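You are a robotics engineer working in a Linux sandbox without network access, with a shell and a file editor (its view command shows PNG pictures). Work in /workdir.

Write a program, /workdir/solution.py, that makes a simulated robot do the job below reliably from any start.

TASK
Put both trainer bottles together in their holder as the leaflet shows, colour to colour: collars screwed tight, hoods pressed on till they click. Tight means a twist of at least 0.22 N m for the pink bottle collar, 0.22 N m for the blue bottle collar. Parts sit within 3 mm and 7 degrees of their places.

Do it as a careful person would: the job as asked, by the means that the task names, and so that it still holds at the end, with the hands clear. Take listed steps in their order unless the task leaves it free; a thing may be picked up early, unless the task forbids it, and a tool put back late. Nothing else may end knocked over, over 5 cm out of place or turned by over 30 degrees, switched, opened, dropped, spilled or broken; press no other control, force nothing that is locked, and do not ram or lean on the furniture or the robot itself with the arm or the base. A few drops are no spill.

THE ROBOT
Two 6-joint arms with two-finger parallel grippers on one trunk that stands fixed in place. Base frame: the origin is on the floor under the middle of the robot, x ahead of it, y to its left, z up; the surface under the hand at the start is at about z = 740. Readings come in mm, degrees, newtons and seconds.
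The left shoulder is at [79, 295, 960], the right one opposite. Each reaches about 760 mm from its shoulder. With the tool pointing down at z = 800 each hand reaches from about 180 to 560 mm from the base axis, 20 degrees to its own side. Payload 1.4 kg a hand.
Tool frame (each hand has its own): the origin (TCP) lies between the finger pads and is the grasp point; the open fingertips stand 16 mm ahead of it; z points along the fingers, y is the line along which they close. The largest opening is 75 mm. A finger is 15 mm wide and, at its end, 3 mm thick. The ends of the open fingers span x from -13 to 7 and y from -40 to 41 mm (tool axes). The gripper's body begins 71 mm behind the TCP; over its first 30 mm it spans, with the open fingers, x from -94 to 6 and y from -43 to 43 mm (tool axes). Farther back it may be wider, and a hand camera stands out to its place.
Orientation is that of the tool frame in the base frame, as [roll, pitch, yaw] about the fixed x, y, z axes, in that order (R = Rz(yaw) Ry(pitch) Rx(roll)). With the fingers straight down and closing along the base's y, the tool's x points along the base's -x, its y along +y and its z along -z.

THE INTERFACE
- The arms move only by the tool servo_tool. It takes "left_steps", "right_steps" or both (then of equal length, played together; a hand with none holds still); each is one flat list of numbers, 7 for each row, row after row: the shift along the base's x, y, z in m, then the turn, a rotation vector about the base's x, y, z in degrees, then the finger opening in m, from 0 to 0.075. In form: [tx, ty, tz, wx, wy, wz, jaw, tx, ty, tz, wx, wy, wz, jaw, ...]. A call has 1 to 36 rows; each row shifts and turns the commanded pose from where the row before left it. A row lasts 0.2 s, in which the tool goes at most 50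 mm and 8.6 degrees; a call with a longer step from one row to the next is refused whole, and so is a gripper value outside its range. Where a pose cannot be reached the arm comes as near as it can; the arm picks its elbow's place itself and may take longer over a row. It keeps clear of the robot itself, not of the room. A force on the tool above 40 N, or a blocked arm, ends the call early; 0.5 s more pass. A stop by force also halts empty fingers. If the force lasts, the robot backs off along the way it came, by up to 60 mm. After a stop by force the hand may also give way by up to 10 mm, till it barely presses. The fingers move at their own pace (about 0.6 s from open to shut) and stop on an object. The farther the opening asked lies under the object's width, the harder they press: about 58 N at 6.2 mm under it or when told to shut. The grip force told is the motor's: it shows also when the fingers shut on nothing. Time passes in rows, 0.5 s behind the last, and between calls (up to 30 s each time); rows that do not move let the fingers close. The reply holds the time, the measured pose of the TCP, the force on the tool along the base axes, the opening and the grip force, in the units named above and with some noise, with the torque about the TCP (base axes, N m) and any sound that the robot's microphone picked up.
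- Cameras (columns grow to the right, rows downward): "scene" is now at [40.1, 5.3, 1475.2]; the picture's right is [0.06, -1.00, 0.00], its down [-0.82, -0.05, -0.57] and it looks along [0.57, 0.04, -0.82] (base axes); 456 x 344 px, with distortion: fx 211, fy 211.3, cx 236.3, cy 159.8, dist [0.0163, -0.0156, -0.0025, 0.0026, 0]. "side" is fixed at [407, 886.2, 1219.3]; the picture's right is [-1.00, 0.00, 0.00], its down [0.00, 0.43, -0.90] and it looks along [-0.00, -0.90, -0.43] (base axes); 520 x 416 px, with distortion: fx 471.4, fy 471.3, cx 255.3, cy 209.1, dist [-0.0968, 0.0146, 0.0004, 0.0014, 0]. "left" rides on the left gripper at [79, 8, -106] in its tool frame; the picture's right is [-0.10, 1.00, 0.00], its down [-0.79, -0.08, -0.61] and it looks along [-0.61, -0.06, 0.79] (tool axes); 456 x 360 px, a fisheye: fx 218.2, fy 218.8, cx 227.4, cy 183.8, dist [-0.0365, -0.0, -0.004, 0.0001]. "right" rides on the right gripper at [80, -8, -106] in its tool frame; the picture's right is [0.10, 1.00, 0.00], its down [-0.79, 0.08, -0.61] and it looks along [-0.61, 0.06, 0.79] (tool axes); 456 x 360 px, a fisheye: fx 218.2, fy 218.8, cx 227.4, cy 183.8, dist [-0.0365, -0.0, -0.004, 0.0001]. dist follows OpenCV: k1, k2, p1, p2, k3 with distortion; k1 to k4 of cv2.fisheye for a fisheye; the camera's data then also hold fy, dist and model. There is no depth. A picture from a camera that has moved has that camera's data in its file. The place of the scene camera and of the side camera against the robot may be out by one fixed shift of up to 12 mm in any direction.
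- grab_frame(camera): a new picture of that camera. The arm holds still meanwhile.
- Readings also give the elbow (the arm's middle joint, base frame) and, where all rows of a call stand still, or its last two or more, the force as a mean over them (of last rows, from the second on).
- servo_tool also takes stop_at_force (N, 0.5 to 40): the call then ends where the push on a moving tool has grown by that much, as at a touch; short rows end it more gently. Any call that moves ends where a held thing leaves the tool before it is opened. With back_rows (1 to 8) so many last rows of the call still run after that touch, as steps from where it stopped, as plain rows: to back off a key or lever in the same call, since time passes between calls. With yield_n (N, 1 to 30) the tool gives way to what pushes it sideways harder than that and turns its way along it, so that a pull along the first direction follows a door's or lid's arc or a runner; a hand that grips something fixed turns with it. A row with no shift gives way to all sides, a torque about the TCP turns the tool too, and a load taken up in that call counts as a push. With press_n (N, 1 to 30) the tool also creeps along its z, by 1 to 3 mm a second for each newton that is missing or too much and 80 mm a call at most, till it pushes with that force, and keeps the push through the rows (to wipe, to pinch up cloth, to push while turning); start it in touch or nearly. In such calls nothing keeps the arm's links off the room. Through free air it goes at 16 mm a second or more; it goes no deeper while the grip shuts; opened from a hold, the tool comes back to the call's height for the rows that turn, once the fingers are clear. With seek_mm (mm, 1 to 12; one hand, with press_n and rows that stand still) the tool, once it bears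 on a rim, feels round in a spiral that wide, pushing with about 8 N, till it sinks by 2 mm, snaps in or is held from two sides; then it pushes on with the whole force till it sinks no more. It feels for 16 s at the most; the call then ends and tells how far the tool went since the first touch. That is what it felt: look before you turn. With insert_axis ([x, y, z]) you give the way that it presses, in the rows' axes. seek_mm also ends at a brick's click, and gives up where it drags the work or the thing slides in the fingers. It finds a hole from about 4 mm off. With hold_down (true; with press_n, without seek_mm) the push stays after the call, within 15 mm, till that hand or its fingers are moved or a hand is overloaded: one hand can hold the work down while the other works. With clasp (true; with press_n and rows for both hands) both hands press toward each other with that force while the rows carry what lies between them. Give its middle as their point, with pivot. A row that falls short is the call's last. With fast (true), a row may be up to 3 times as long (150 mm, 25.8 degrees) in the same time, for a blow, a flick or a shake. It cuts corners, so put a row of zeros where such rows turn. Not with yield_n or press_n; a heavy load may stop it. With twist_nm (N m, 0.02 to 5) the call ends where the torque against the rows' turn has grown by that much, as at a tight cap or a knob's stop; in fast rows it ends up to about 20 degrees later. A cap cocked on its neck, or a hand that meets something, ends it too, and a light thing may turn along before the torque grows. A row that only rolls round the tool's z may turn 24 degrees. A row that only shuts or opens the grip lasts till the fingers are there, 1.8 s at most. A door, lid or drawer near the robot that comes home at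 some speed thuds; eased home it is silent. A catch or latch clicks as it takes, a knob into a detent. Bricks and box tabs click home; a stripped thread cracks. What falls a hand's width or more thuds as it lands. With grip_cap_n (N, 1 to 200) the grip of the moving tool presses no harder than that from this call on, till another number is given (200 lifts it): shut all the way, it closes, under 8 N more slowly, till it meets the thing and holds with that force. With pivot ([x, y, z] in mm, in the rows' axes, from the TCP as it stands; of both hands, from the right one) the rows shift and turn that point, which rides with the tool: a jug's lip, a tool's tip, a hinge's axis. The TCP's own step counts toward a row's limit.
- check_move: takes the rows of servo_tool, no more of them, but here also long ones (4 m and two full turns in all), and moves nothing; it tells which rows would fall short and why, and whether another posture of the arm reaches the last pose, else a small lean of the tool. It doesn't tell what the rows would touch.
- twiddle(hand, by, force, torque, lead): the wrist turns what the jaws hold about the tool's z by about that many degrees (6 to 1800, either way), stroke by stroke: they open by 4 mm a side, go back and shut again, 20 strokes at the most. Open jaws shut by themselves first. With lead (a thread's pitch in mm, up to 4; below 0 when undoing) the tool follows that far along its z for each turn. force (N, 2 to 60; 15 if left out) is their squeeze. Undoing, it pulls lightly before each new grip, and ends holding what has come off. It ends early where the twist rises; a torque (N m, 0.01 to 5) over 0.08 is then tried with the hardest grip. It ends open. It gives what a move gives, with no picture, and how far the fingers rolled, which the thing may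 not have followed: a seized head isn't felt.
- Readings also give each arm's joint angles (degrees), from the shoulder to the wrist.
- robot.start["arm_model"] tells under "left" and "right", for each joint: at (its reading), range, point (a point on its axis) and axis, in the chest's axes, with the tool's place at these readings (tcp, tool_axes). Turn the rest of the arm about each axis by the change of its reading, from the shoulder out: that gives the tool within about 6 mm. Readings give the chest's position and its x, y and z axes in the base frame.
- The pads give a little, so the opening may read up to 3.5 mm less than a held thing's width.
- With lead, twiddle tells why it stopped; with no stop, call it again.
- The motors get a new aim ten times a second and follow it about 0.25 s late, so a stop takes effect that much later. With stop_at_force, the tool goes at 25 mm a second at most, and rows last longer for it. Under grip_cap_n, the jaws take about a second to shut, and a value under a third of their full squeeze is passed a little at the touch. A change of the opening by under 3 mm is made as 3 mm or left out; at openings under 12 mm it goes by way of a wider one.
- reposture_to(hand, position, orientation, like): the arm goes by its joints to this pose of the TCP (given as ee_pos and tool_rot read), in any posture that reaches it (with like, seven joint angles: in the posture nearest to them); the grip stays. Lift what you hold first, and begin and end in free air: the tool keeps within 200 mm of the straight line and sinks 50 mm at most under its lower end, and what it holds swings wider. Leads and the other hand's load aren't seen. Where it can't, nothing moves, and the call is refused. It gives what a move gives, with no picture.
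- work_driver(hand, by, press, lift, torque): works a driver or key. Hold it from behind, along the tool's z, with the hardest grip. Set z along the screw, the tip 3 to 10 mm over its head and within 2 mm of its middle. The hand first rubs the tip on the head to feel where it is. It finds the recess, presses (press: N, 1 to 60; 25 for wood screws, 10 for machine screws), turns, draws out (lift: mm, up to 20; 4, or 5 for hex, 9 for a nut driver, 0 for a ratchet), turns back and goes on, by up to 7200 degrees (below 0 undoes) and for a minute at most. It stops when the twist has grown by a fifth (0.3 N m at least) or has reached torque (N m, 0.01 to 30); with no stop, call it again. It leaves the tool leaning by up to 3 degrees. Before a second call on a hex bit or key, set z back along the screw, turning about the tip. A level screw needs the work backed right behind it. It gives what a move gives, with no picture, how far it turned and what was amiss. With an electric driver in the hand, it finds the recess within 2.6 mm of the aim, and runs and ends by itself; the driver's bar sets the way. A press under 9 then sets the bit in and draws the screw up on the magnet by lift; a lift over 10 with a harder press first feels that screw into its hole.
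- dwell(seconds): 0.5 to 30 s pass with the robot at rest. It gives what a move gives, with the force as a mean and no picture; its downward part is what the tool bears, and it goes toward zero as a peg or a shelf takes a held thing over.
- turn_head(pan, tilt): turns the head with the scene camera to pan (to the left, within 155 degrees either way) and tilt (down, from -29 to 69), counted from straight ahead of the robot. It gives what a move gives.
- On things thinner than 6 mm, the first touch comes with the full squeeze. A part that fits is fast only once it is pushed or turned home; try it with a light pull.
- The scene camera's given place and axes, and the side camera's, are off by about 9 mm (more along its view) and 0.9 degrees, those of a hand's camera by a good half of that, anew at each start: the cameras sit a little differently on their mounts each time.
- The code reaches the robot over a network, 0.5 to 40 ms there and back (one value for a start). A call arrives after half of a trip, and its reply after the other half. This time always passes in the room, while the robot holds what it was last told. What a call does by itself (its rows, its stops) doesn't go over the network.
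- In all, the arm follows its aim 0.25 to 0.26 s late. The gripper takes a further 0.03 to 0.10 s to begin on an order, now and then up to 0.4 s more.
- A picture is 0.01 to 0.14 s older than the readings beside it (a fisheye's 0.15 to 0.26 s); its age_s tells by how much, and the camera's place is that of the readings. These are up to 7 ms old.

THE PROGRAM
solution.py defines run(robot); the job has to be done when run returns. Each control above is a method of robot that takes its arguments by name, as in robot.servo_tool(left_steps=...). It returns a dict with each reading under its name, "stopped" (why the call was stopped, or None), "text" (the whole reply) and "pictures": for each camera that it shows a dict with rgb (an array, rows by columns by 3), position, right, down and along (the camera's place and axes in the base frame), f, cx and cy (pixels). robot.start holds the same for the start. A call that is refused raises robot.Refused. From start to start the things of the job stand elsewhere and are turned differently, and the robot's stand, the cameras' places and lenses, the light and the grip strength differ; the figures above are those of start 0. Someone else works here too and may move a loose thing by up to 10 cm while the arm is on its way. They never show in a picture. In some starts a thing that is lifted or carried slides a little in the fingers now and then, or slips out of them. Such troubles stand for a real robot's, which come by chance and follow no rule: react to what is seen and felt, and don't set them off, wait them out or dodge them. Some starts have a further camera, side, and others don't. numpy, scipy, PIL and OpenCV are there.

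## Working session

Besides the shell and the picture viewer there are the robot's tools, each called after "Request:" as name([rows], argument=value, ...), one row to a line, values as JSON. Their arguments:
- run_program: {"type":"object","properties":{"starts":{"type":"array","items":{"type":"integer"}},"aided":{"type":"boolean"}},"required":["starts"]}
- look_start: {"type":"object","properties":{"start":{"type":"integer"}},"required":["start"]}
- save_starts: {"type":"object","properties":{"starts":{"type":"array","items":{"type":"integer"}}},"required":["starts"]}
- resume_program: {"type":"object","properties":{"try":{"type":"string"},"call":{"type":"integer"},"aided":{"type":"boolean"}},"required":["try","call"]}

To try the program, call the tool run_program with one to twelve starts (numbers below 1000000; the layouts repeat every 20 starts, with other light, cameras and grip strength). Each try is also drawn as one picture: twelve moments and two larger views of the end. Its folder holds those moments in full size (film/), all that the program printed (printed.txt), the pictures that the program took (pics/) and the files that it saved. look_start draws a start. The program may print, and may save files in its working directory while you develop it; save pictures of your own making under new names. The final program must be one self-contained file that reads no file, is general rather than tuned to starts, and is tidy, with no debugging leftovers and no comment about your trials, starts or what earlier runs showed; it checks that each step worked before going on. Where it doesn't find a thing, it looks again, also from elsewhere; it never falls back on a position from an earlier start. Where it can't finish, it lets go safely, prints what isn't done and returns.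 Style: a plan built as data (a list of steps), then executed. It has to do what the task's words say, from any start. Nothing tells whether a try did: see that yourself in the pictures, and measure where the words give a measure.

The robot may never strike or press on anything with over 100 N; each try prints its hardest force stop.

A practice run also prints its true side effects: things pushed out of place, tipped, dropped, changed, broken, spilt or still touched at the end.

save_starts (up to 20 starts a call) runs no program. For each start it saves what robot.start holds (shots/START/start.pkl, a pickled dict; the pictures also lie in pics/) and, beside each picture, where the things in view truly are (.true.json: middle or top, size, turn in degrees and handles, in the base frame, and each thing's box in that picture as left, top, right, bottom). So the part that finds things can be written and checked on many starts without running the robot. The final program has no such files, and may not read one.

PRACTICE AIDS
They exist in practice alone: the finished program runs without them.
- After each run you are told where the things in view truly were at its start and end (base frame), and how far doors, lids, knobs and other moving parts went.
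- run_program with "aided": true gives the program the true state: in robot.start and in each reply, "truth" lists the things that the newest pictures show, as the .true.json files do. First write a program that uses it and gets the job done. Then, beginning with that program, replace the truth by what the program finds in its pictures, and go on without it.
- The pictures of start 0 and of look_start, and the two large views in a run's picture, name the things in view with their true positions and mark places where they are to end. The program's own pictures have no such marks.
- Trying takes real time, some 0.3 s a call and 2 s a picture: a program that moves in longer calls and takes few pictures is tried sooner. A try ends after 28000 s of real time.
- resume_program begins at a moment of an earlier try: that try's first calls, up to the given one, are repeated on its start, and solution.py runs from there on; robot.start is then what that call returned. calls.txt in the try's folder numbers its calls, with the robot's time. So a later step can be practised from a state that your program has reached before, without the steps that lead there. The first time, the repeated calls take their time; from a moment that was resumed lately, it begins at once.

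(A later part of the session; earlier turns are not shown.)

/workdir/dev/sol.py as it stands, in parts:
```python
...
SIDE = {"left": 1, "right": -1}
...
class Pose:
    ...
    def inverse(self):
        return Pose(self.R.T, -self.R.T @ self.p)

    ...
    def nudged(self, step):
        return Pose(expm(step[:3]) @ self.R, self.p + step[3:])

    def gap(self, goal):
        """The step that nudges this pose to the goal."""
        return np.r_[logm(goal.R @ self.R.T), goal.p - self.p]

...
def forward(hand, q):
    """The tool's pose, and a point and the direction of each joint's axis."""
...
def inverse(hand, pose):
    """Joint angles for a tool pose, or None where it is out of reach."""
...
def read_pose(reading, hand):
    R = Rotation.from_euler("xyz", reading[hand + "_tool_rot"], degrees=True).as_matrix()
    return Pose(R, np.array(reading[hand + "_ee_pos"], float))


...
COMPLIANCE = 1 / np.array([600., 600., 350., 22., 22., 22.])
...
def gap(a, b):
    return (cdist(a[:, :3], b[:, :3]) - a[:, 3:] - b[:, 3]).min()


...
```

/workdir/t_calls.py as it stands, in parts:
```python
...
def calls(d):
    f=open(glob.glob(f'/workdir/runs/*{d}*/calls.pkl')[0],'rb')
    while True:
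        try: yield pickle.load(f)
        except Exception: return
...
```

```bash
cd /workdir; ls -la runs/023_start106 | head -50; grep -v "^  look\|^   TEXT" runs/023_start106/out.txt | cut -c1-220 | head -120
```

```text
total 91888
drwxr-xr-x   4 agent agent     4096 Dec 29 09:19 .
drwxr-xr-x 111 agent agent     4096 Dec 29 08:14 ..
-rw-r--r--   1 agent agent 72758694 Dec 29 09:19 calls.pkl
-rw-r--r--   1 agent agent    11232 Jan  1  1970 calls.txt
drwxr-xr-x   2 agent agent     4096 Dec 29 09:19 film
-rw-r--r--   1 agent agent  1459488 Jan  1  1970 film.png
-rw-r--r--   1 agent agent 15785734 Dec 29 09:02 looks.pkl
-rw-r--r--   1 agent agent    37264 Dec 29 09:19 out.txt
drwxr-xr-x   2 agent agent    20480 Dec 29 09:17 pics
-rw-r--r--   1 agent agent      760 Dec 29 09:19 printed.txt
-rw-r--r--   1 agent agent   109774 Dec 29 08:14 solution.py
-rw-r--r--   1 agent agent  2110053 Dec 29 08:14 start.pkl
-rw-r--r--   1 agent agent   159104 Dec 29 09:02 state_fail_fit_pink_collar_373.pkl
-rw-r--r--   1 agent agent   158941 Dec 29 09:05 state_fail_fit_pink_teat_393.pkl
-rw-r--r--   1 agent agent   157777 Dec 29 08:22 state_fit_blue_bottle.pkl
-rw-r--r--   1 agent agent   158109 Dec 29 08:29 state_fit_blue_ring.pkl
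-rw-r--r--   1 agent agent   158448 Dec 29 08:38 state_fit_blue_straw.pkl
-rw-r--r--   1 agent agent   158774 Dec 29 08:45 state_fit_blue_teat.pkl
-rw-r--r--   1 agent agent   157610 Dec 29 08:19 state_fit_pink_bottle.pkl
-rw-r--r--   1 agent agent   157943 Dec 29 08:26 state_fit_pink_ring.pkl
-rw-r--r--   1 agent agent   158282 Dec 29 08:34 state_fit_pink_straw.pkl
-rw-r--r--   1 agent agent   158607 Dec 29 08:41 state_fit_pink_teat.pkl
-rw-r--r--   1 agent agent   157450 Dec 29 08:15 state_survey.pkl
#### state survey call 18 t=17.1
      pink well [501.7  54.  740.3] lean 0.6 yaw -1
      pink bottle [508.7 161.8 741.2] lean 0.3 yaw 10
      pink ring [515.7 356.3 802.7] lean 0.3 yaw 84
      pink straw [440.3 407.7 744.1] lean 0.4 yaw -1
      pink teat [445.  290.5 744.2] lean 1.1 yaw 2
      pink collar [379.9 247.1 744.8] lean 0.3 yaw -2
      pink hood [388.4 350.  743.4] lean 0.7 yaw -15
      blue well [371.8  41.7 740.5] lean 0.6 yaw -10
      blue bottle [576.7 -55.3 741.3] lean 1.7 yaw -6
      blue ring [ 514.1 -281.1  803.2] lean 0.4 yaw 96
      blue straw [ 439.1 -333.   743.8] lean 0.4 yaw 7
      blue teat [ 443.  -215.6  744.1] lean 1.5 yaw -0
      blue collar [ 377.8 -172.4  744.8] lean 0.1 yaw -1
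      blue hood [ 386.8 -274.9  743.3] lean 0.7 yaw 13
===== fit pink bottle call 18 t=17.1 cpu=9
   fingers left 0 20 n28 z 826.4 lag [ 0.  -0.6  0. ] [-0.  -0.1  0.1] F [-0.3, -0.2, 1.2] T [-0.02, -0.04, -0.01] w 51.5 g 16.1
   sunk to 837.2 n44 z 836.6 lag [ 1.   0.7 -0.5] [ 0.  -0.3  0. ] F [-2.9, 0.2, -0.7] T [-0.04, 0.03, 0.0] w 51.5 g 16.3
   fingers left 70 None n47 z 836.0 lag [ 0.4  0.9 -0.2] [ 0.1 -0.  -0. ] F [1.1, -0.4, 0.5] T [0.01, 0.01, -0.04] w 69.4 g 0.1
#### state fit_pink_bottle call 50 t=60.0
===== fit blue bottle call 50 t=60.0 cpu=14
   fingers right 0 20 n60 z 824.1 lag [-1.3 -0.5 -1.1] [-0.3  0.3 -0.1] F [3.6, 1.9, 1.9] T [-0.03, 0.02, -0.01] w 50.3 g 16.4
   sunk to 834.4 n76 z 834.7 lag [-0.1  0.2  0.1] [-0.  -0.1  0.1] F [0.0, 0.1, 0.6] T [-0.01, 0.02, -0.01] w 50.3 g 16.8
   fingers right 70 None n79 z 834.6 lag [-0.1  0.2  0.1] [-0.  -0.1  0.1] F [-0.9, 0.0, 0.9] T [0.01, 0.03, 0.01] w 70.6 g 0.0
#### state fit_blue_bottle call 82 t=96.7
===== fit pink ring call 82 t=96.7 cpu=19
   fingers left 0 15 n89 z 815.0 lag [-0.4  0.7 -1.2] [ 0.  -0.   0.1] F [-3.9, -1.0, -0.4] T [-0.01, -0.1, -0.01] w 51.1 g 14.9
   sunk to 855.5 n105 z 856.2 lag [-0.5  0.4 -1.5] [-0.3 -0.3  0.2] F [0.3, 0.6, 0.0] T [0.02, 0.07, 0.0] w 51.1 g 13.8
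   fingers left 69 None n108 z 853.8 lag [-0.1  0.   0.8] [-0.2 -0.2  0. ] F [-0.1, -0.3, -0.4] T [0.04, 0.03, -0.02] w 69.0 g 0.0
#### state fit_pink_ring call 111 t=130.8
===== fit blue ring call 111 t=130.8 cpu=24
   fingers right 0 15 n118 z 815.8 lag [-1.3  0.1 -0.6] [-0.1  0.1  0. ] F [1.2, 0.0, -0.1] T [0.03, 0.02, 0.03] w 51.5 g 13.9
   sunk to 855.0 n134 z 856.2 lag [-0.6  0.4 -1. ] [ 0.  -0.1 -0.2] F [0.2, 0.6, 0.8] T [0.0, 0.0, 0.0] w 51.5 g 13.9
   fingers right 69 None n137 z 855.6 lag [-0.2  0.7  0. ] [ 0.1 -0.2 -0.1] F [-1.0, 0.5, 0.7] T [-0.04, -0.01, -0.01] w 69.4 g 0.1
#### state fit_blue_ring call 140 t=167.0
===== fit pink straw call 140 t=167.0 cpu=30
   fingers left 0 12 n148 z 850.6 lag [-3.2 -0.6 -0.7] [-0.4  0.8 -0.3] F [2.2, 1.3, 2.5] T [-0.03, 0.08, -0.01] w 12.9 g 14.9
   sunk to 881.9 n175 z 881.8 lag [ 0.4  1.4 -1. ] [ 0.2  0.1 -0.1] F [-1.9, 1.1, 1.0] T [0.0, 0.07, -0.03] w 12.9 g 14.3
   fingers left 31.5 None n178 z 881.4 lag [-0.2  1.6 -0.7] [ 0.1 -0.  -0.1] F [-3.2, 1.2, -0.9] T [-0.04, 0.0, -0.01] w 32.0 g 0.0
#### state fit_pink_straw call 181 t=205.7
===== fit blue straw call 181 t=205.7 cpu=37
   fingers right 0 12 n189 z 851.1 lag [-2.6  0.8 -0.9] [-0.3  0.2 -0.2] F [-3.4, 1.2, 2.7] T [-0.01, -0.01, 0.0] w 12.9 g 7.3
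   sunk to 882.8 n206 z 882.7 lag [-0.   0.9  0.1] [-0.3 -0.3 -0.1] F [-2.1, -2.1, -0.8] T [0.01, 0.02, 0.03] w 12.9 g 7.7
   fingers right 31.5 None n209 z 882.6 lag [-0.6  0.  -0. ] [-0.2 -0.3 -0.2] F [-2.3, -3.0, 0.9] T [0.03, 0.04, -0.01] w 32.0 g 0.1
#### state fit_blue_straw call 212 t=239.4
===== fit pink teat call 212 t=239.4 cpu=43
   fingers left 16 200 n219 z 786.7 lag [-0.7  1.8  1.1] [ 0.  -0.1  0.3] F [1.2, 0.1, -0.2] T [-0.04, 0.06, -0.04] w 16.0 g 0.0
   fingers left 8 None n220 z 787.3 lag [-1.3  1.7  0.5] [ 0.1 -0.1  0.2] F [-1.1, 0.7, 0.4] T [-0.02, -0.01, -0.02] w 8.6 g 6.2
   STOP 234 stopped in row 5 (left hand): the force on the tool changed by as much as was asked; the commanded pose now lies on the row's line, as far along as the tool got
   sunk to 905.4 n235 z 905.4 lag [-4.3  3.9  0.1] [ 0.2  1.1 -0.2] F [1.6, -1.3, 1.0] T [0.06, 0.04, -0.03] w 10.5 g 26.0
   fingers left 28 None n238 z 905.8 lag [-4.8  3.2  0. ] [ 0.4  0.9 -0.2] F [-3.5, 0.4, -0.4] T [-0.04, -0.02, 0.04] w 27.7 g 0.0
#### state fit_pink_teat call 241 t=270.5
===== fit blue teat call 241 t=270.5 cpu=48
   fingers right 16 200 n248 z 787.6 lag [0.3 3.  1.7] [-0.2 -0.4  0.4] F [-1.2, -0.4, -0.3] T [-0.02, -0.02, 0.0] w 16.0 g 0.1
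   STOP 249 stopped in row 3 (right hand): the held thing left the tool; the commanded pose is now the measured one
   fingers right 8 None n250 z 787.7 lag [0.1 3.2 1.6] [-0.3 -0.4  0.4] F [0.1, -0.1, -0.2] T [-0.01, 0.01, -0.01] w 8.6 g 7.3
   STOP 264 stopped in row 4 (right hand): the force on the tool changed by as much as was asked; the commanded pose now lies on the row's line, as far along as the tool got
   sunk to 906.7 n265 z 907.0 lag [-0.8  3.8 -0.3] [ 0.3 -0.2  0.3] F [-0.7, 0.4, 0.3] T [-0.04, 0.0, 0.0] w 10.9 g 26.3
   fingers right 28 None n268 z 907.5 lag [-0.5  3.5 -0.3] [ 0.3 -0.2  0.3] F [-1.8, -1.3, 0.3] T [0.0, 0.01, 0.01] w 28.1 g 0.1
#### state fit_blue_teat call 271 t=301.5
===== fit pink collar call 271 t=301.5 cpu=54
   fingers left 0 20 n278 z 766.7 lag [-5.9  1.4  2. ] [ 0.4  0.4 -0.8] F [0.2, -0.9, 0.1] T [0.03, 0.01, 0.01] w 51.1 g 16.6
   STOP 296 stopped in row 5 (left hand): the force on the tool changed by as much as was asked; the commanded pose now lies on the row's line, as far along as the tool got
   STOP 297 stopped in row 5 (left hand): the force on the tool changed by as much as was asked; the commanded pose now lies on the row's line, as far along as the tool got
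   STOP 298 stopped in row 4 (left hand): the force on the tool changed by as much as was asked; the commanded pose now lies on the row's line, as far along as the tool got
   sunk to 870.8 n298 z 880.0 lag [-8.6  2.4  0.2] [ 0.1  1.9 -0.5] F [-3.3, 1.7, -0.1] T [-0.01, -0.01, 0.03] w 51.1 g 17.1
   STOP 311 stopped in row 5 (left hand): the force on the tool changed by as much as was asked; the commanded pose now lies on the row's line, as far along as the tool got
   STOP 312 stopped in row 5 (left hand): the force on the tool changed by as much as was asked; the commanded pose now lies on the row's line, as far along as the tool got
   sunk to 871.0 n312 z 883.7 lag [-12.7   0.3   1. ] [-0.6  2.3 -0.9] F [-0.9, 1.0, 1.4] T [0.01, 0.0, 0.0] w 51.1 g 17.1
   STOP 325 stopped in row 5 (left hand): the force on the tool changed by as much as was asked; the commanded pose now lies on the row's line, as far along as the tool got
   STOP 326 stopped in row 5 (left hand): the force on the tool changed by as much as was asked; the commanded pose now lies on the row's line, as far along as the tool got
   sunk to 869.8 n326 z 884.8 lag [-21.2   3.5   0.6] [ 0.   3.8 -1.3] F [2.0, -1.4, 1.0] T [-0.02, -0.01, 0.01] w 51.1 g 16.1
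   STOP 339 stopped in row 5 (left hand): the force on the tool changed by as much as was asked; the commanded pose now lies on the row's line, as far along as the tool got
   STOP 340 stopped in row 5 (left hand): the force on the tool changed by as much as was asked; the commanded pose now lies on the row's line, as far along as the tool got
   sunk to 868.6 n340 z 884.0 lag [-28.1   6.5  -3.1] [ 0.5  5.9 -0.9] F [-3.0, 2.3, -0.5] T [-0.02, -0.06, -0.03] w 50.7 g 16.8
   STOP 356 stopped in row 6 (left hand): the force on the tool changed by as much as was asked; the commanded pose now lies on the row's line, as far along as the tool got
   sunk to 867.0 n357 z 881.9 lag [-34.9   6.4  -9.1] [ 0.9  8.5 -1.5] F [-3.5, 3.4, 4.3] T [0.03, 0.19, -0.17] w 50.3 g 16.1
   STOP 371 stopped in row 4 (left hand): the force on the tool changed by as much as was asked; the commanded pose now lies on the row's line, as far along as the tool got
   sunk to 865.7 n371 z 887.4 lag [-33.8   5.   -5. ] [ 0.3  8.  -1.2] F [1.0, -0.7, -1.3] T [-0.02, 0.0, -0.01] w 50.3 g 16.7
  FAIL fit pink collar the pink collar does not go on 
#### state fail_fit_pink_collar_373 call 373 t=384.6
  RECOVER 373
      pink well [501.6  53.6 741.1] lean 0.2 yaw 1
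      pink bottle [501.4  52.7 748.2] lean 0.2 yaw -0
      pink ring [500.3  51.1 836.7] lean 0.3 yaw 2
      pink straw [501.1  52.5 774.5] lean 0.5 yaw -49
      pink teat [733.4  23.9 744. ] lean 0.2 yaw -0
      pink collar [ 470.   118.2 1060.9] lean 47.8 yaw 49
      pink hood [390.6 350.6 744. ] lean 0.1 yaw -3
      blue well [372.1  42.3 741.4] lean 0.6 yaw -11
      blue bottle [371.7  38.4 747.6] lean 1.3 yaw 18
      blue ring [370.5  35.6 837.6] lean 3.1 yaw 179
      blue straw [372.   40.5 774.5] lean 0.6 yaw 58
      blue teat [370.7  33.9 861.3] lean 3.4 yaw 38
      blue collar [ 376.4 -171.3  745.1] lean 0.2 yaw -1
      blue hood [ 385.3 -273.6  743. ] lean 0.9 yaw 15
===== fit pink teat call 393 t=408.4 cpu=76
  FAIL fit pink teat no way to carry the pink teat 
#### state fail_fit_pink_teat_393 call 393 t=408.4
  RECOVER 393
      pink well [502.   54.6 741. ] lean 1.2 yaw -0
      pink bottle [502.   54.4 748.2] lean 0.2 yaw -0
      pink ring [501.7  54.2 836.7] lean 0.3 yaw 2
      pink teat [733.4  23.9 744. ] lean 0.2 yaw -0
      pink collar [ 586.9  235.4 1074.3] lean 23.9 yaw 9
      pink hood [392.6 352.5 743.8] lean 1.1 yaw -3
      blue well [372.4  44.9 741.6] lean 0.9 yaw -11
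      blue bottle [372.4  42.3 747.4] lean 2.4 yaw 18
      blue ring [370.1  35.8 838.7] lean 6.2 yaw 179
      blue straw [370.9  40.7 774.5] lean 0.6 yaw 58
      blue teat [369.4  34.9 861.7] lean 3.8 yaw 38
      blue collar [ 375.9 -170.1  745.2] lean 0.2 yaw -1
      blue hood [ 384.1 -272.5  743.2] lean 0.2 yaw 14
  RECOVER 412
      pink well [502.6  54.2 740.9] lean 1.6 yaw 1
      pink bottle [502.3  54.2 748.2] lean 0.2 yaw -0
      pink ring [502.1  58.4 836.3] lean 0.3 yaw 10
      pink teat [733.4  23.9 744. ] lean 0.2 yaw -0
      pink collar [ 335.2  223.3 1064.1] lean 52.2 yaw 104
      pink hood [395.5 351.7 743.5] lean 1.0 yaw -4
```

View /workdir/runs/023_start106/film.png

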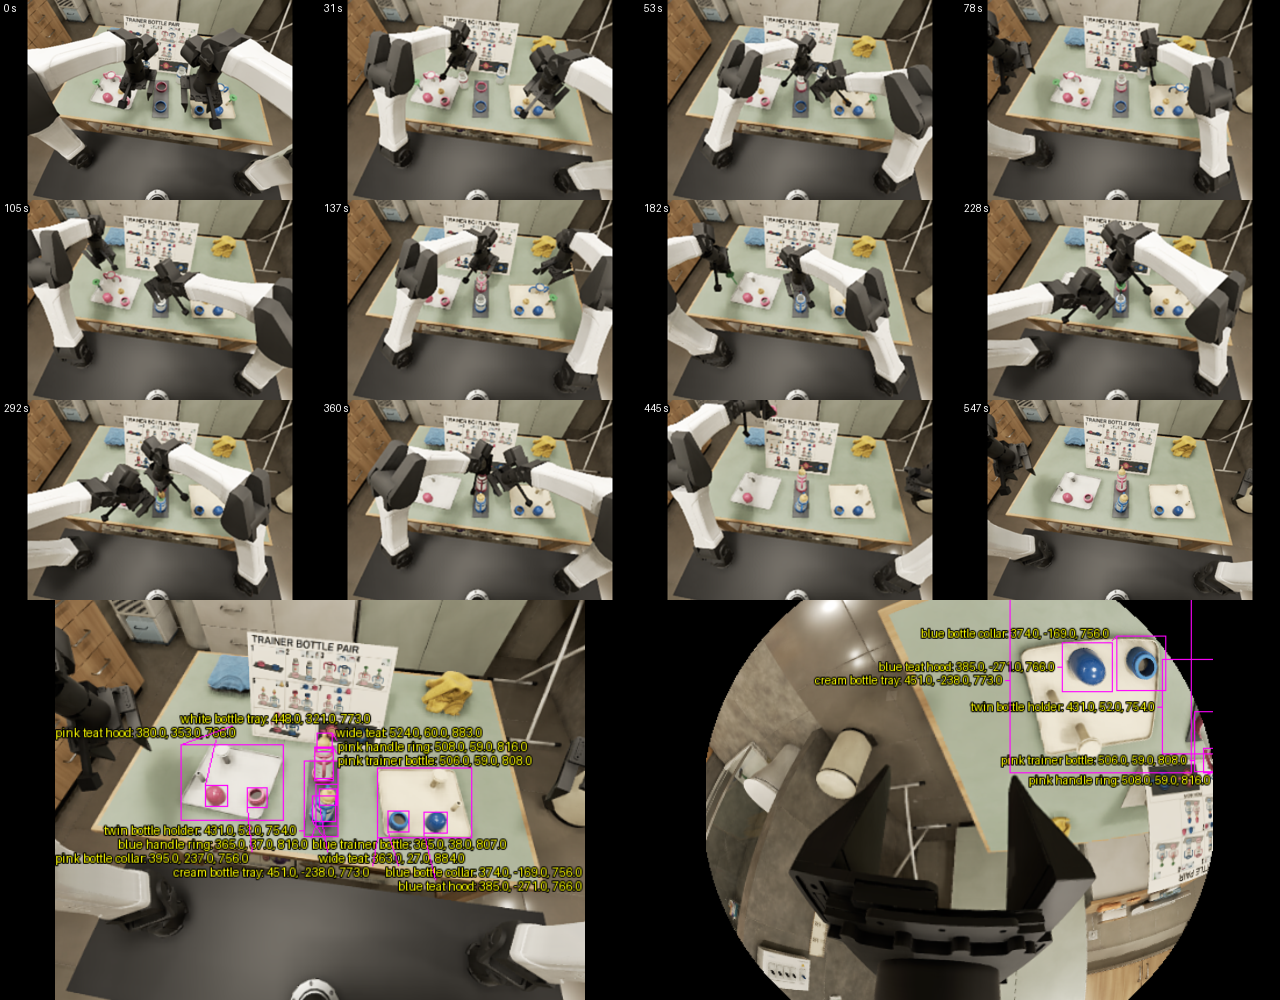

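```bash
cd /workdir; cat lk.py; cat t_pic.py; awk '/===== fit pink teat call 212/,/FAIL fit pink collar/' runs/023_start106/out.txt | cut -c1-250 | grep -v TEXT
```

```text
import sys,pickle; sys.path.insert(0,'/workdir/dev')
from tools import *
import re
src=open('/workdir/dev/hooks.py').read()
exec(src[:src.index('class Dev')])
def load(f):
    out=[]
    if not os.path.exists(f): return out
    with open(f,'rb') as h:
        while 1:
            try: out.append(pickle.load(h))
            except EOFError: return out
class Run:
    def __init__(s,d):
        s.d=d; s.calls={c[0]:c for c in load(d+'/calls.pkl')}; s.looks={l[0]:l for l in load(d+'/looks.pkl')}
        n=int(re.search(r'start(\d+)',d).group(1))
        s.start=pickle.load(open(d+'/start.pkl','rb')) if os.path.exists(d+'/start.pkl') else pickle.load(open(f'/workdir/shots/{n}/start.pkl','rb'))
    def at(s,n,after=True):
        _,hand,b,a,sup=s.looks[n]; w=World(s.start); thaw(w,b)
        if after: thaw(w,a)
        arm=w.arms[hand]; return w,Shot(arm,cv2.imdecode(s.calls[n][3]['png'],1),arm.q,arm.jaw)
if __name__=='__main__':
    ims=[];runs={}
    for a in sys.argv[1:]:
        d,n=a.split(':'); r=runs.get(d) or runs.setdefault(d,Run('/workdir/runs/'+d)); raw=n.endswith('r'); n=int(n.rstrip('r')); w,s=r.at(n)
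        im=np.ascontiguousarray(cv2.resize(s.rgb[:,:,::-1],None,fx=2,fy=2,interpolation=cv2.INTER_CUBIC)[::-1,::-1] if raw else overlay(w,s,2)); cv2.putText(im,a,(5,20),0,.7,(0,0,255),2); ims.append(im)
    grid(ims,2)
import sys; sys.path.insert(0,'/workdir'); a=sys.argv[1:]; sys.argv=['x']
from lk import *
ims=[]; R={}
for x in a:
    d,n=x.split(':'); C=R.get(d) or R.setdefault(d,{c[0]:c for c in load(f'runs/{d}/calls.pkl')})
    im=cv2.imdecode(C[int(n)][3]['png'],1)[:,:,::-1][60:330,70:390]; im=np.ascontiguousarray(cv2.resize(im,None,fx=2.2,fy=2.2,interpolation=cv2.INTER_CUBIC))
    im=(255*(im/255.)**.6).astype(np.uint8)
    cv2.putText(im,x+C[int(n)][2]['camera'],(5,20),0,.7,(0,0,255),2); ims.append(im)
grid(ims,2)
===== fit pink teat call 212 t=239.4 cpu=43
  look 214 l pwe9 pbo9 pri9 pst9 pte10 pco9 pho9 
  look 216 l pwe9 pbo9 pri9 pst4 pte10 pco9 pho10 
  look 218 l pwe9 pbo10 pri9 pte9 pco9 pho9 
   fingers left 16 200 n219 z 786.7 lag [-0.7  1.8  1.1] [ 0.  -0.1  0.3] F [1.2, 0.1, -0.2] T [-0.04, 0.06, -0.04] w 16.0 g 0.0
   fingers left 8 None n220 z 787.3 lag [-1.3  1.7  0.5] [ 0.1 -0.1  0.2] F [-1.1, 0.7, 0.4] T [-0.02, -0.01, -0.02] w 8.6 g 6.2
  look 222 l pwe9 pbo9 pri9 pst9 pte9 pco9 pho8  | held teat 0.93 in [18.4 -0.4 37.6] lean 1.8 off [-56.5 236.  -63.9]
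  look 224 r pwe9 pbo8 pri9 pst9 bwe10 bbo8 bri10 bst10  | held teat -1.00 in [18.4 -0.4 37.6] lean 1.8 off [-56.4 235.9 -63.8]
  look 226 l pwe9 pbo8 pri9 pst10 pte9 bri10 bst10 bte9 bco9 bho10  | held teat 0.87 in [18.9 -0.2 36.8] lean 1.1 off [-0.3 -0.7 32. ]
  look 227 l pwe9 pbo8 pri9 pst10 pte9 bri10 bst10 bte8 bco9 bho10  | held teat 0.90 in [19.  -0.2 36.5] lean 1.3 off [-0.5 -0.6 32.2]
  look 229 l pwe8 pbo8 pri9 pst9 pte9 bri10 bst10 bte8 bco10 bho10  | held teat 0.91 in [19.1 -0.2 36.4] lean 0.5 off [-1.  -0.2 15.3]
  look 230 r pwe9 pbo8 pri9 pst5 pte9 bwe9 bbo8 bri9 bst10  | held teat 0.94 in [18.4 -0.3 38.1] lean 0.4 off [ 0.4 -1.1 13.9]
  look 232 l pwe9 pbo8 pri9 pst8 pte9 bri10 bst8 bte10 bco10 bho10  | held teat 0.89 in [18.4 -0.3 37.9] lean 0.1 off [-0.4 -0.3 10.4]
  look 233 r pwe9 pbo8 pri9 pst5 pte10 bwe10 bbo8 bri9 bst10  | held teat 0.98 in [18.3 -0.3 38.1] lean 0.3 off [-0.2 -0.4 10.1]
   STOP 234 stopped in row 5 (left hand): the force on the tool changed by as much as was asked; the commanded pose now lies on the row's line, as far along as the tool got
   sunk to 905.4 n235 z 905.4 lag [-4.3  3.9  0.1] [ 0.2  1.1 -0.2] F [1.6, -1.3, 1.0] T [0.06, 0.04, -0.03] w 10.5 g 26.0
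  look 236 l pwe9 pbo8 pri9 pst0 pte9 bbo5 bri10 bst10 bte9 bco10 bho10  | held teat 0.90 in [19.5 -0.1 37.3] lean 1.4 off [-0.4  0.4  1.4]
  look 237 r pwe9 pbo9 pri9 pst0 pte9 bwe9 bbo8 bri9 bst10  | held teat 0.87 in [20.1 -0.  36.6] lean 2.9 off [-1.3  0.9  1.7]
   fingers left 28 None n238 z 905.8 lag [-4.8  3.2  0. ] [ 0.4  0.9 -0.2] F [-3.5, 0.4, -0.4] T [-0.04, -0.02, 0.04] w 27.7 g 0.0
  look 240 l pwe8 pbo8 pri9 pst0 pte9 bri10 bst10 bte9 bco9 bho10 
  look 241 r pwe9 pbo9 pri9 pst0 pte9 bwe9 bbo8 bri9 bst10 
#### state fit_pink_teat call 241 t=270.5
===== fit blue teat call 241 t=270.5 cpu=48
  look 243 r pwe10 pbo9 pri10 pst0 pte5 bwe10 bbo8 bri5 bte10 bco9 bho5 
  look 245 r pwe10 pbo9 pri9 pst0 pte6 bwe9 bri4 bte9 bco9 bho6 
  look 247 r pwe10 pbo9 pri9 pte7 bwe9 bri5 bte9 bco9 bho7 
   fingers right 16 200 n248 z 787.6 lag [0.3 3.  1.7] [-0.2 -0.4  0.4] F [-1.2, -0.4, -0.3] T [-0.02, -0.02, 0.0] w 16.0 g 0.1
   STOP 249 stopped in row 3 (right hand): the held thing left the tool; the commanded pose is now the measured one
   fingers right 8 None n250 z 787.7 lag [0.1 3.2 1.6] [-0.3 -0.4  0.4] F [0.1, -0.1, -0.2] T [-0.01, 0.01, -0.01] w 8.6 g 7.3
  look 252 r pwe10 pbo9 pri10 pst0 pte5 bwe9 bbo8 bri5 bte9 bco8 bho6  | held teat 0.91 in [12.4 -0.3 41.3] lean 2.4 off [  72.5 -257.4  -64.4]
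  look 254 l pwe10 pbo10 pri8 pte10 pco10 bwe9 bbo8 bri10 bst9 bco10  | held teat -1.00 in [12.4 -0.3 41.3] lean 2.4 off [  72.5 -257.1  -64.1]
  look 256 r pwe9 pbo7 pri10 pst0 pte10 pco9 bwe7 bbo8 bri9 bst10 bte9  | held teat 0.90 in [12.6 -0.3 41.2] lean 1.2 off [-1.1 -4.  29.7]
  look 257 r pwe9 pbo7 pri9 pst0 pte10 pco9 bwe7 bbo9 bri9 bst10 bte9  | held teat 0.90 in [12.5 -0.3 41.2] lean 1.1 off [-1.1 -3.9 29.6]
  look 259 r pwe10 pbo8 pri9 pst0 pte9 pco9 pho10 bwe7 bbo8 bri9 bst9 bte9  | held teat 0.91 in [12.6 -0.3 41.1] lean 0.5 off [-0.4 -2.6 16.3]
  look 260 l pwe9 pbo10 pri8 pte10 pco10 bwe8 bbo8 bri10 bst9 bte9 bco10  | held teat 0.92 in [12.7 -0.3 41.2] lean 1.3 off [-0.5 -2.7 16.2]
  look 262 r pwe10 pbo8 pri9 pst0 pte9 pco8 pho10 bwe7 bbo8 bri9 bst9 bte9  | held teat 0.90 in [12.7 -0.3 41.1] lean 0.3 off [ 0.6 -0.3  9.3]
  look 263 l pwe9 pbo10 pri8 pte10 pco10 bwe8 bbo8 bri10 bst10 bte10 bco10  | held teat 0.98 in [12.7 -0.3 41.1] lean 0.2 off [ 0.5 -0.4  9.3]
   STOP 264 stopped in row 4 (right hand): the force on the tool changed by as much as was asked; the commanded pose now lies on the row's line, as far along as the tool got
   sunk to 906.7 n265 z 907.0 lag [-0.8  3.8 -0.3] [ 0.3 -0.2  0.3] F [-0.7, 0.4, 0.3] T [-0.04, 0.0, 0.0] w 10.9 g 26.3
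  look 266 l pwe9 pbo10 pri7 pte10 pco10 bwe9 bbo8 bri10 bst1 bte10 bco10  | held teat 0.99 in [12.  -0.4 40.7] lean 1.0 off [ 0.3 -0.6  1.9]
  look 267 r pwe10 pbo7 pri9 pst0 pte9 pco9 pho10 bwe7 bbo9 bri9 bst0 bte9  | held teat 0.86 in [12.5 -0.3 40.7] lean 0.6 off [-0.1  0.1  2.2]
   fingers right 28 None n268 z 907.5 lag [-0.5  3.5 -0.3] [ 0.3 -0.2  0.3] F [-1.8, -1.3, 0.3] T [0.0, 0.01, 0.01] w 28.1 g 0.1
  look 270 l pwe9 pbo10 pri8 pte10 pco10 bwe9 bbo8 bri10 bst0 bte9 bco10 
  look 271 r pwe9 pbo7 pri9 pst0 pte10 pco9 bwe7 bbo8 bri9 bst0 bte9 
#### state fit_blue_teat call 271 t=301.5
===== fit pink collar call 271 t=301.5 cpu=54
  look 273 l pwe10 pbo9 pri9 pco8 pho10 bwe10 bri9 
  look 275 l pwe10 pbo9 pri9 pco9 pho9 bwe10 bri8 
  look 277 l pwe9 pri8 pco9 pho10 
   fingers left 0 20 n278 z 766.7 lag [-5.9  1.4  2. ] [ 0.4  0.4 -0.8] F [0.2, -0.9, 0.1] T [0.03, 0.01, 0.01] w 51.1 g 16.6
  look 280 l pwe9 pbo9 pri9 pco9 pho10 bwe10 bri9  | held collar 0.91 in [ 9.7 -0.1 20.5] lean 0.2 off [-122.7  194.   -46. ]
  look 282 r pwe9 pbo9 pri10 pst0 pte10 pco9 bwe10 bbo8 bri9 bst0 bte10  | held collar 0.87 in [ 9.5 -0.1 20.8] lean 0.1 off [-122.3  194.3  -45.9]
  look 284 l pwe8 pbo7 pri9 pst0 pte8 pco8  | held collar 0.83 in [ 9.8  0.  20.4] lean 0.5 off [ 2.7 -1.9 77.5]
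  look 285 l pwe8 pbo7 pri9 pst0 pte8 pco8  | held collar 0.80 in [ 9.9  0.  20.2] lean 0.6 off [ 2.6 -1.9 77.6]
  look 287 l pwe9 pbo7 pri9 pst0 pte7 pco9  | held collar 0.87 in [10.   0.  20.2] lean 0.5 off [ 1.7 -0.4 61.5]
  look 288 r pwe10 pbo9 pri9 pst0 pte9 pco8 bwe10 bbo8 bri9 bst0 bte9  | held collar 0.82 in [ 9.7 -0.  20.6] lean 0.5 off [ 2.4 -0.6 61.1]
  look 290 l pwe8 pbo7 pri9 pst0 pte8 pco9  | held collar 0.89 in [ 9.7 -0.  20.6] lean 0.2 off [ 0.4  0.3 33.3]
  look 291 r pwe10 pbo9 pri10 pst0 pte8 pco9 bwe9 bbo8 bri9 bst0 bte9  | held collar 0.92 in [ 9.6 -0.  20.7] lean 0.2 off [ 0.6  0.3 33.2]
  look 293 l pwe7 pbo7 pri10 pst0 pte6 pco9 bri10  | held collar 0.88 in [ 9.6 -0.  20.7] lean 0.3 off [ 1.2  0.  25.9]
  look 294 r pwe9 pbo10 pri9 pst0 pte7 pco8 bwe10 bbo8 bri9 bst0 bte9  | held collar 0.85 in [ 9.6 -0.  20.7] lean 0.4 off [ 1.2  0.  25.8]
   STOP 296 stopped in row 5 (left hand): the force on the tool changed by as much as was asked; the commanded pose now lies on the row's line, as far along as the tool got
   STOP 297 stopped in row 5 (left hand): the force on the tool changed by as much as was asked; the commanded pose now lies on the row's line, as far along as the tool got
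   STOP 298 stopped in row 4 (left hand): the force on the tool changed by as much as was asked; the commanded pose now lies on the row's line, as far along as the tool got
   sunk to 870.8 n298 z 880.0 lag [-8.6  2.4  0.2] [ 0.1  1.9 -0.5] F [-3.3, 1.7, -0.1] T [-0.01, -0.01, 0.03] w 51.1 g 17.1
  look 299 l pwe9 pbo8 pri10 pte3 pco5 bri10  | held collar 0.46 in [10.8 -0.2 20.8] lean 1.9 off [ 3.4 -1.1 12.4]
  look 300 r pwe9 pbo10 pri9 pco5 bwe9 bbo8 bri9 bst0 bte9  | held collar 0.49 in [10.8 -0.2 20.5] lean 2.2 off [ 3.4 -1.  12.5]
  look 302 l pwe9 pbo8 pri9 pst0 pte7 pco5 bri10  | held collar 0.50 in [11.1 -0.1 20.3] lean 2.7 off [ 2.1  1.8 22.7]
  look 303 r pwe9 pbo10 pri9 pte7 pco6 bwe9 bbo8 bri9 bst0 bte9  | held collar 0.60 in [11.  -0.1 20.4] lean 2.6 off [ 2.3  1.7 22.7]
  look 305 l pwe9 pbo8 pri10 pst0 pte7 pco6  | held collar 0.64 in [11.3 -0.1 20.2] lean 1.3 off [ 1.5  1.1 24.3]
  look 306 r pwe9 pbo10 pri9 pst0 pte8 pco4 bwe9 bbo8 bri9 bst0 bte9  | held collar 0.44 in [11.2 -0.1 20.2] lean 1.4 off [ 1.6  1.1 24.5]
  look 308 l pwe9 pbo8 pri10 pst0 pte7 pco7  | held collar 0.69 in [11.3 -0.1 20.1] lean 0.4 off [ 1.9  0.4 24.3]
  look 309 r pwe10 pbo10 pri9 pte8 pco8 bwe9 bbo8 bri9 bst0 bte9  | held collar 0.77 in [11.3 -0.1 20.1] lean 0.9 off [ 1.9  0.3 24.5]
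   STOP 311 stopped in row 5 (left hand): the force on the tool changed by as much as was asked; the commanded pose now lies on the row's line, as far along as the tool got
   STOP 312 stopped in row 5 (left hand): the force on the tool changed by as much as was asked; the commanded pose now lies on the row's line, as far along as the tool got
   sunk to 871.0 n312 z 883.7 lag [-12.7   0.3   1. ] [-0.6  2.3 -0.9] F [-0.9, 1.0, 1.4] T [0.01, 0.0, 0.0] w 51.1 g 17.1
  look 313 l pwe9 pbo8 pri9 pte2 pco8  | held collar 0.80 in [11.3  0.  19.7] lean 3.5 off [ 6.2 -1.4 16.7]
  look 314 r pwe10 pbo9 pri9 pte0 pco7 bwe10 bbo8 bri9 bst0 bte9  | held collar 0.73 in [11.6  0.1 19.2] lean 3.5 off [ 5.5 -1.2 17. ]
  look 316 l pwe10 pbo8 pri9 pst0 pte6 pco8  | held collar 0.79 in [11.8  0.1 19. ] lean 0.9 off [ 5.9 -0.3 21.4]
  look 317 r pwe9 pbo9 pri9 pte5 pco7 bwe10 bbo8 bri9 bst0 bte10  | held collar 0.72 in [11.8  0.1 18.9] lean 1.2 off [ 5.8 -0.2 21.5]
  look 319 l pwe9 pbo8 pri9 pst0 pte7 pco7  | held collar 0.65 in [11.9  0.1 18.8] lean 0.9 off [ 5.3  0.5 24.1]
  look 320 r pwe9 pbo9 pri9 pte7 pco9 bwe9 bbo8 bri9 bst0 bte9  | held collar 0.86 in [11.9  0.1 18.7] lean 1.2 off [ 5.2  0.5 24.3]
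  look 322 l pwe8 pbo8 pri9 pst0 pte6 pco7  | held collar 0.72 in [11.9  0.1 18.6] lean 0.4 off [ 6.4  0.7 24.2]
  look 323 r pwe9 pbo10 pri9 pte6 pco9 bwe9 bbo8 bri9 bst0 bte10  | held collar 0.90 in [11.9  0.1 18.5] lean 0.5 off [ 6.3  0.7 24.4]
   STOP 325 stopped in row 5 (left hand): the force on the tool changed by as much as was asked; the commanded pose now lies on the row's line, as far along as the tool got
   STOP 326 stopped in row 5 (left hand): the force on the tool changed by as much as was asked; the commanded pose now lies on the row's line, as far along as the tool got
   sunk to 869.8 n326 z 884.8 lag [-21.2   3.5   0.6] [ 0.   3.8 -1.3] F [2.0, -1.4, 1.0] T [-0.02, -0.01, 0.01] w 51.1 g 16.1
  look 327 l pwe9 pbo1 pri2 pst0 pte0 pco8  | held collar 0.78 in [10.9 -0.1 17.8] lean 5.1 off [18.5 -3.6 20.6]
  look 328 r pwe9 pbo2 pri2 pte0 pco8 bwe10 bbo8 bri9 bst0 bte10  | held collar 0.83 in [10.9 -0.1 17.8] lean 4.8 off [18.6 -3.6 20.6]
  look 330 l pwe9 pbo1 pri2 pst0 pte1 pco8  | held collar 0.77 in [10.8 -0.2 17.7] lean 1.5 off [14.5  0.1 25.4]
  look 331 r pwe10 pbo4 pri7 pst0 pte0 pco7 bwe10 bbo8 bri9 bst0 bte9  | held collar 0.67 in [10.8 -0.2 17.7] lean 1.5 off [13.3 -0.  25.4]
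  look 333 l pwe9 pbo1 pri2 pst0 pte1 pco8  | held collar 0.77 in [10.8 -0.2 17.7] lean 1.2 off [14.6  0.2 25.7]
  look 334 r pwe9 pbo3 pri6 pst0 pte0 pco7 bwe10 bbo8 bri9 bst0 bte9  | held collar 0.66 in [10.8 -0.2 17.6] lean 1.1 off [14.1 -0.  25.6]
  look 336 l pwe10 pbo1 pri4 pst0 pte2 pco7  | held collar 0.67 in [10.8 -0.2 17.6] lean 1.0 off [13.  -0.4 24. ]
  look 337 r pwe9 pbo5 pri7 pte0 pco8 bwe10 bbo8 bri9 bst0 bte9  | held collar 0.84 in [10.8 -0.2 17.5] lean 1.0 off [12.8 -0.4 23.9]
   STOP 339 stopped in row 5 (left hand): the force on the tool changed by as much as was asked; the commanded pose now lies on the row's line, as far along as the tool got
   STOP 340 stopped in row 5 (left hand): the force on the tool changed by as much as was asked; the commanded pose now lies on the row's line, as far along as the tool got
   sunk to 868.6 n340 z 884.0 lag [-28.1   6.5  -3.1] [ 0.5  5.9 -0.9] F [-3.0, 2.3, -0.5] T [-0.02, -0.06, -0.03] w 50.7 g 16.8
  look 341 l pwe10 pbo0 pri2 pst0 pte1 pco6  | held collar 0.59 in [ 9.4 -0.5 17.2] lean 7.6 off [25.1 -4.6 21.1]
  look 342 r pwe9 pbo1 pri1 pte0 pco5 bwe9 bbo8 bri9 bst0 bte10  | held collar 0.50 in [ 9.3 -0.5 17.3] lean 7.3 off [25.2 -4.6 21.1]
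  look 344 l pwe10 pbo0 pri2 pst0 pte1 pco5  | held collar 0.55 in [ 9.1 -0.6 17.6] lean 5.6 off [25.  -1.3 26.9]
  look 345 r pwe9 pbo1 pri1 pst0 pte0 pco4 bwe9 bbo8 bri9 bst0 bte9  | held collar 0.35 in [ 9.1 -0.6 17.6] lean 5.6 off [25.1 -1.3 26.8]
  look 346 l pwe10 pbo1 pri2 pst0 pte1 pco6  | held collar 0.60 in [ 9.2 -0.6 18. ] lean 8.8 off [25.4 -1.3 26.6]
  look 350 l pbo0 pri2 pst0 pte0 pco8  | held collar 0.75 in [13.4  0.3 14.5] lean 1.6 off [23.8 -1.6 25.5]
  look 351 r pwe9 pbo1 pri1 pst0 pte0 pco6 bwe10 bbo8 bri9 bst0 bte10  | held collar 0.58 in [13.9  0.5 13.8] lean 2.0 off [22.4 -0.6 25.6]
  look 353 l pbo0 pri2 pst0 pte0 pco8  | held collar 0.79 in [13.8  0.5 13.8] lean 3.1 off [24.3 -0.3 25.4]
  look 354 r pwe9 pbo1 pri1 pst0 pte0 pco7 bwe10 bbo8 bri9 bst0 bte9  | held collar 0.67 in [13.9  0.5 13.7] lean 3.2 off [24.  -0.  25.4]
   STOP 356 stopped in row 6 (left hand): the force on the tool changed by as much as was asked; the commanded pose now lies on the row's line, as far along as the tool got
   sunk to 867.0 n357 z 881.9 lag [-34.9   6.4  -9.1] [ 0.9  8.5 -1.5] F [-3.5, 3.4, 4.3] T [0.03, 0.19, -0.17] w 50.3 g 16.1
  look 358 l pbo0 pri1 pst0 pte0 pco5  | held collar 0.53 in [14.1  0.6 13.3] lean 4.8 off [30.7 -2.6 19.7]
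  look 359 r pwe9 pbo1 pri1 pte0 pco6 bwe9 bbo2 bri4 bst0 bte3  | held collar 0.63 in [13.9  0.6 13.3] lean 4.6 off [30.8 -1.9 20.2]
  look 361 l pbo0 pri1 pst0 pte0 pco6  | held collar 0.56 in [14.2  0.6 12.9] lean 3.2 off [27.9 -1.1 22.2]
  look 362 r pwe9 pbo1 pri1 pte0 pco7 bwe9 bbo2 bri4 bst0 bte7  | held collar 0.70 in [14.3  0.7 12.8] lean 3.2 off [27.6 -0.9 22. ]
  look 364 l pbo0 pri1 pst0 pte1 pco5  | held collar 0.54 in [14.6  0.6 12.5] lean 3.4 off [26.3  0.1 23.6]
  look 365 r pwe9 pbo1 pri1 pst0 pte0 pco6 bwe9 bbo3 bri4 bst0 bte8  | held collar 0.55 in [14.7  0.7 12.4] lean 3.4 off [26.   0.2 23.5]
  look 366 l pbo0 pri1 pst0 pte1 pco7  | held collar 0.72 in [14.9  0.5 11.3] lean 2.0 off [24.8  0.2 23.7]
  look 368 l pbo0 pri1 pst0 pte0 pco8  | held collar 0.82 in [15.   0.5 11. ] lean 2.7 off [27.8 -0.1 27.4]
  look 369 r pwe9 pbo1 pri1 pst0 pte0 pco4 bwe9 bbo2 bri4 bst0 bte5  | held collar 0.38 in [15.   0.6 11. ] lean 2.9 off [27.5  0.3 27.7]
   STOP 371 stopped in row 4 (left hand): the force on the tool changed by as much as was asked; the commanded pose now lies on the row's line, as far along as the tool got
   sunk to 865.7 n371 z 887.4 lag [-33.8   5.   -5. ] [ 0.3  8.  -1.2] F [1.0, -0.7, -1.3] T [-0.02, 0.0, -0.01] w 50.3 g 16.7
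  look 372 l pbo0 pri2 pst0 pte0 pco8  | held collar 0.84 in [14.7  0.6 11. ] lean 3.4 off [30.3  0.3 26.7]
  look 373 r pwe9 pbo1 pri1 pco6 bwe9 bbo1 bri3 bst0 bte2  | held collar 0.57 in [14.5  0.6 11.1] lean 3.2 off [30.3  0.6 27.1]
  FAIL fit pink collar the pink collar does not go on 
```

```bash
cd /workdir; cat > t_aim.py <<'EOF'
"""True lag (before any stop) against the lag that the force readings imply."""
import sys,pickle,glob; sys.path.insert(0,'/workdir/dev')
from sol import *
np.set_printoptions(precision=2, suppress=True, linewidth=200)
def load(f):
    with open(f,'rb') as h:
        while 1:
            try: c=pickle.load(h)
            except EOFError: return
            c[3].pop('png',None); yield c
for d in sorted(glob.glob('runs/023_*')):
    st=pickle.load(open(d+'/start.pkl','rb')); C=list(load(d+'/calls.pkl'))
    pickle.dump(({k:v for k,v in st.items() if k!='pictures'},C),open('/tmp/calls_'+d[5:]+'.pkl','wb'))
EOF
python3 t_aim.py; ls -la /tmp/calls_*
cat > t_aim2.py <<'EOF'
import sys,pickle,glob; sys.path.insert(0,'/workdir/dev')
from sol import *
np.set_printoptions(precision=2, suppress=True, linewidth=200)
for f in sorted(glob.glob('/tmp/calls_023*')):
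    st,C=pickle.load(open(f,'rb')); aim={h:read_pose(st,h) for h in SIDE}; ok={h:True for h in SIDE}; D={h:[] for h in SIDE}
    for n,name,kw,e in C:
        if name!='servo_tool': continue
        for h in SIDE:
            if h+'_steps' in kw:
                if e['stopped'] or 'out of reach' in e['text']: ok[h]=False
                for r in np.reshape(kw[h+'_steps'],(-1,7)): aim[h]=aim[h].nudged(np.r_[np.radians(r[3:6]),r[:3]*1000])
                if ok[h]:
                    here=read_pose(e,h); q=inverse(h,here); qc=inverse(h,aim[h])
                    if q is None or qc is None: continue
                    t,p,a=forward(h,q); F=np.array(e[h+'_contact_force']); T=np.array(e[h+'_wrist_torque'])
                    tau=np.cross(a,t.p-p)@F/1000+a@T
                    D[h].append(np.r_[np.degrees(qc-q),tau,here.gap(aim[h])[3:],forward(h,q-COMPLIANCE*tau)[0].gap(aim[h])[3:]])
    for h in SIDE:
        X=np.array(D[h]); print(f[-7:-4],h[0],len(X),'lag sd',X[:,12:15].std(0),'mean',X[:,12:15].mean(0),'res sd',X[:,15:].std(0),'mean',X[:,15:].mean(0),'corr',np.array([np.corrcoef(X[:,j],X[:,6+j])[0,1] for j in range(6)]))
EOF
python3 t_aim2.py
```

```text
-rw-r--r-- 1 agent agent 1292194 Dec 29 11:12 /tmp/calls_023_start100.pkl
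-rw-r--r-- 1 agent agent 1289711 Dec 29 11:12 /tmp/calls_023_start101.pkl
-rw-r--r-- 1 agent agent 1569787 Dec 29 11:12 /tmp/calls_023_start102.pkl
-rw-r--r-- 1 agent agent 1235885 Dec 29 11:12 /tmp/calls_023_start103.pkl
-rw-r--r-- 1 agent agent 1110710 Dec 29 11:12 /tmp/calls_023_start104.pkl
-rw-r--r-- 1 agent agent 1114272 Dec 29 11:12 /tmp/calls_023_start105.pkl
-rw-r--r-- 1 agent agent  595475 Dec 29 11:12 /tmp/calls_023_start106.pkl
-rw-r--r-- 1 agent agent 1086586 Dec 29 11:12 /tmp/calls_023_start107.pkl
-rw-r--r-- 1 agent agent 1185951 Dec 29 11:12 /tmp/calls_023_start108.pkl
-rw-r--r-- 1 agent agent 1366292 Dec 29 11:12 /tmp/calls_023_start109.pkl
-rw-r--r-- 1 agent agent 1134016 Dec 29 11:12 /tmp/calls_023_start110.pkl
-rw-r--r-- 1 agent agent 1198563 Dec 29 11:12 /tmp/calls_023_start114.pkl
100 l 61 lag sd [1.22 0.98 1.32] mean [ 0.48 -0.23 -0.31] res sd [6.07 2.12 2.59] mean [-0.22 -0.29 -0.58] corr [-0.05 -0.41  0.15 -0.09  0.05 -0.32]
100 r 62 lag sd [1.11 1.03 1.77] mean [0.41 0.44 0.36] res sd [5.22 3.35 3.48] mean [0.59 0.46 0.29] corr [-0.02 -0.17 -0.12  0.09 -0.11 -0.07]
101 l 57 lag sd [0.96 1.01 1.34] mean [ 0.97 -0.07  0.03] res sd [5.7  1.98 1.58] mean [1.44 0.03 0.33] corr [-0.09 -0.13 -0.2   0.13 -0.1  -0.28]
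101 r 31 lag sd [0.78 1.22 1.46] mean [-0.89 -0.25  0.33] res sd [5.46 4.12 3.31] mean [-2.96 -1.34 -0.76] corr [ 0.02 -0.52  0.32 -0.11 -0.12 -0.11]
102 l 15 lag sd [0.58 0.72 1.36] mean [ 0.39  0.03 -0.23] res sd [5.34 2.56 2.39] mean [ 1.91 -0.71  1.19] corr [ 0.33 -0.45 -0.29  0.47 -0.44 -0.28]
102 r 56 lag sd [1.24 1.05 2.13] mean [2.3  1.86 1.27] res sd [4.85 2.9  4.73] mean [2.43 2.37 1.64] corr [-0.03 -0.15 -0.33  0.3  -0.13 -0.22]
103 l 51 lag sd [0.75 0.9  1.41] mean [ 0.51 -0.43  0.18] res sd [4.68 1.97 1.71] mean [ 0.48 -0.6   0.25] corr [ 0.03 -0.49  0.15 -0.15 -0.13 -0.48]
103 r 55 lag sd [0.89 0.88 1.71] mean [0.3  0.4  0.05] res sd [4.77 3.56 3.67] mean [-0.26 -0.14 -0.26] corr [ 0.05 -0.17 -0.26  0.14 -0.09 -0.27]
104 l 75 lag sd [0.85 0.86 1.  ] mean [-0.22  0.04 -0.19] res sd [3.51 2.54 1.28] mean [-0.68 -0.16 -0.05] corr [-0.12 -0.2  -0.25  0.09  0.04 -0.29]
104 r 58 lag sd [0.89 0.94 1.14] mean [0.82 0.33 0.59] res sd [4.85 4.23 2.04] mean [1.08 0.11 0.73] corr [-0.04 -0.05 -0.16  0.26 -0.04 -0.2 ]
105 l 128 lag sd [14.12 10.62 18.07] mean [-5.29  3.82 -4.94] res sd [7.77 5.01 6.08] mean [-3.1   2.09 -1.01] corr [ 0.04 -0.86 -0.49 -0.89 -0.93 -0.53]
105 r 74 lag sd [0.69 0.8  1.56] mean [0.09 0.38 0.9 ] res sd [6.67 2.77 2.99] mean [0.03 0.28 0.8 ] corr [-0.21  0.02 -0.15  0.12 -0.15 -0.33]
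106 l 65 lag sd [0.93 0.97 1.31] mean [-0.16  0.53 -0.11] res sd [5.9  2.76 2.73] mean [-0.33  0.83 -0.07] corr [ 0.1  -0.2  -0.   -0.04 -0.18 -0.35]
106 r 55 lag sd [0.93 1.17 1.65] mean [-0.32  0.64  0.5 ] res sd [5.64 3.73 3.05] mean [-0.58  0.55  0.35] corr [-0.16 -0.2  -0.1   0.1  -0.04 -0.26]
107 l 52 lag sd [0.83 0.89 1.3 ] mean [-0.04 -0.37  1.02] res sd [4.24 3.05 1.78] mean [-0.62 -0.61  1.05] corr [ 0.26 -0.16  0.02 -0.04 -0.05 -0.25]
107 r 59 lag sd [1.09 1.   1.21] mean [ 0.02 -0.01 -0.55] res sd [4.22 3.44 1.8 ] mean [-0.29 -0.95 -0.38] corr [-0.16 -0.21 -0.2  -0.01 -0.12 -0.19]
108 l 31 lag sd [1.07 0.85 1.53] mean [-0.45 -0.17 -1.25] res sd [5.55 3.24 3.04] mean [-1.08  0.9  -1.84] corr [ 0.09 -0.41  0.05 -0.16 -0.05 -0.11]
108 r 67 lag sd [0.65 0.96 1.77] mean [-0.09  1.31  1.04] res sd [5.61 3.32 2.07] mean [0.92 1.4  1.23] corr [-0.05 -0.17  0.   -0.02  0.16 -0.23]
109 l 66 lag sd [1.02 1.12 1.64] mean [ 0.84 -0.51  0.17] res sd [4.39 2.03 2.74] mean [ 1.35 -0.66  0.39] corr [-0.27 -0.38  0.06 -0.18 -0.14 -0.27]
109 r 18 lag sd [0.73 0.84 1.04] mean [-0.24  0.33 -0.42] res sd [4.78 2.34 1.37] mean [-0.51  0.09  0.23] corr [-0.3  -0.28 -0.5   0.49  0.37 -0.31]
110 l 61 lag sd [1.06 1.03 1.29] mean [ 0.89 -0.61  0.02] res sd [4.83 2.94 1.74] mean [ 1.06 -0.97  0.11] corr [-0.17 -0.17 -0.34  0.41 -0.12 -0.29]
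110 r 66 lag sd [1.08 1.03 1.3 ] mean [-0.37  0.79  0.91] res sd [5.39 3.91 2.18] mean [-0.22  1.1   0.73] corr [-0.23  0.14 -0.26  0.13 -0.07 -0.22]
114 l 85 lag sd [0.92 1.59 1.24] mean [ 0.38 -1.37  0.61] res sd [4.43 3.28 1.63] mean [ 0.37 -1.42  0.83] corr [-0.09 -0.23 -0.13  0.19 -0.16 -0.33]
114 r 62 lag sd [0.8  1.15 1.37] mean [0.79 0.55 0.51] res sd [5.03 4.2  2.7 ] mean [-0.73 -0.48 -0.11] corr [-0.08  0.11 -0.18  0.14  0.   -0.29]
```

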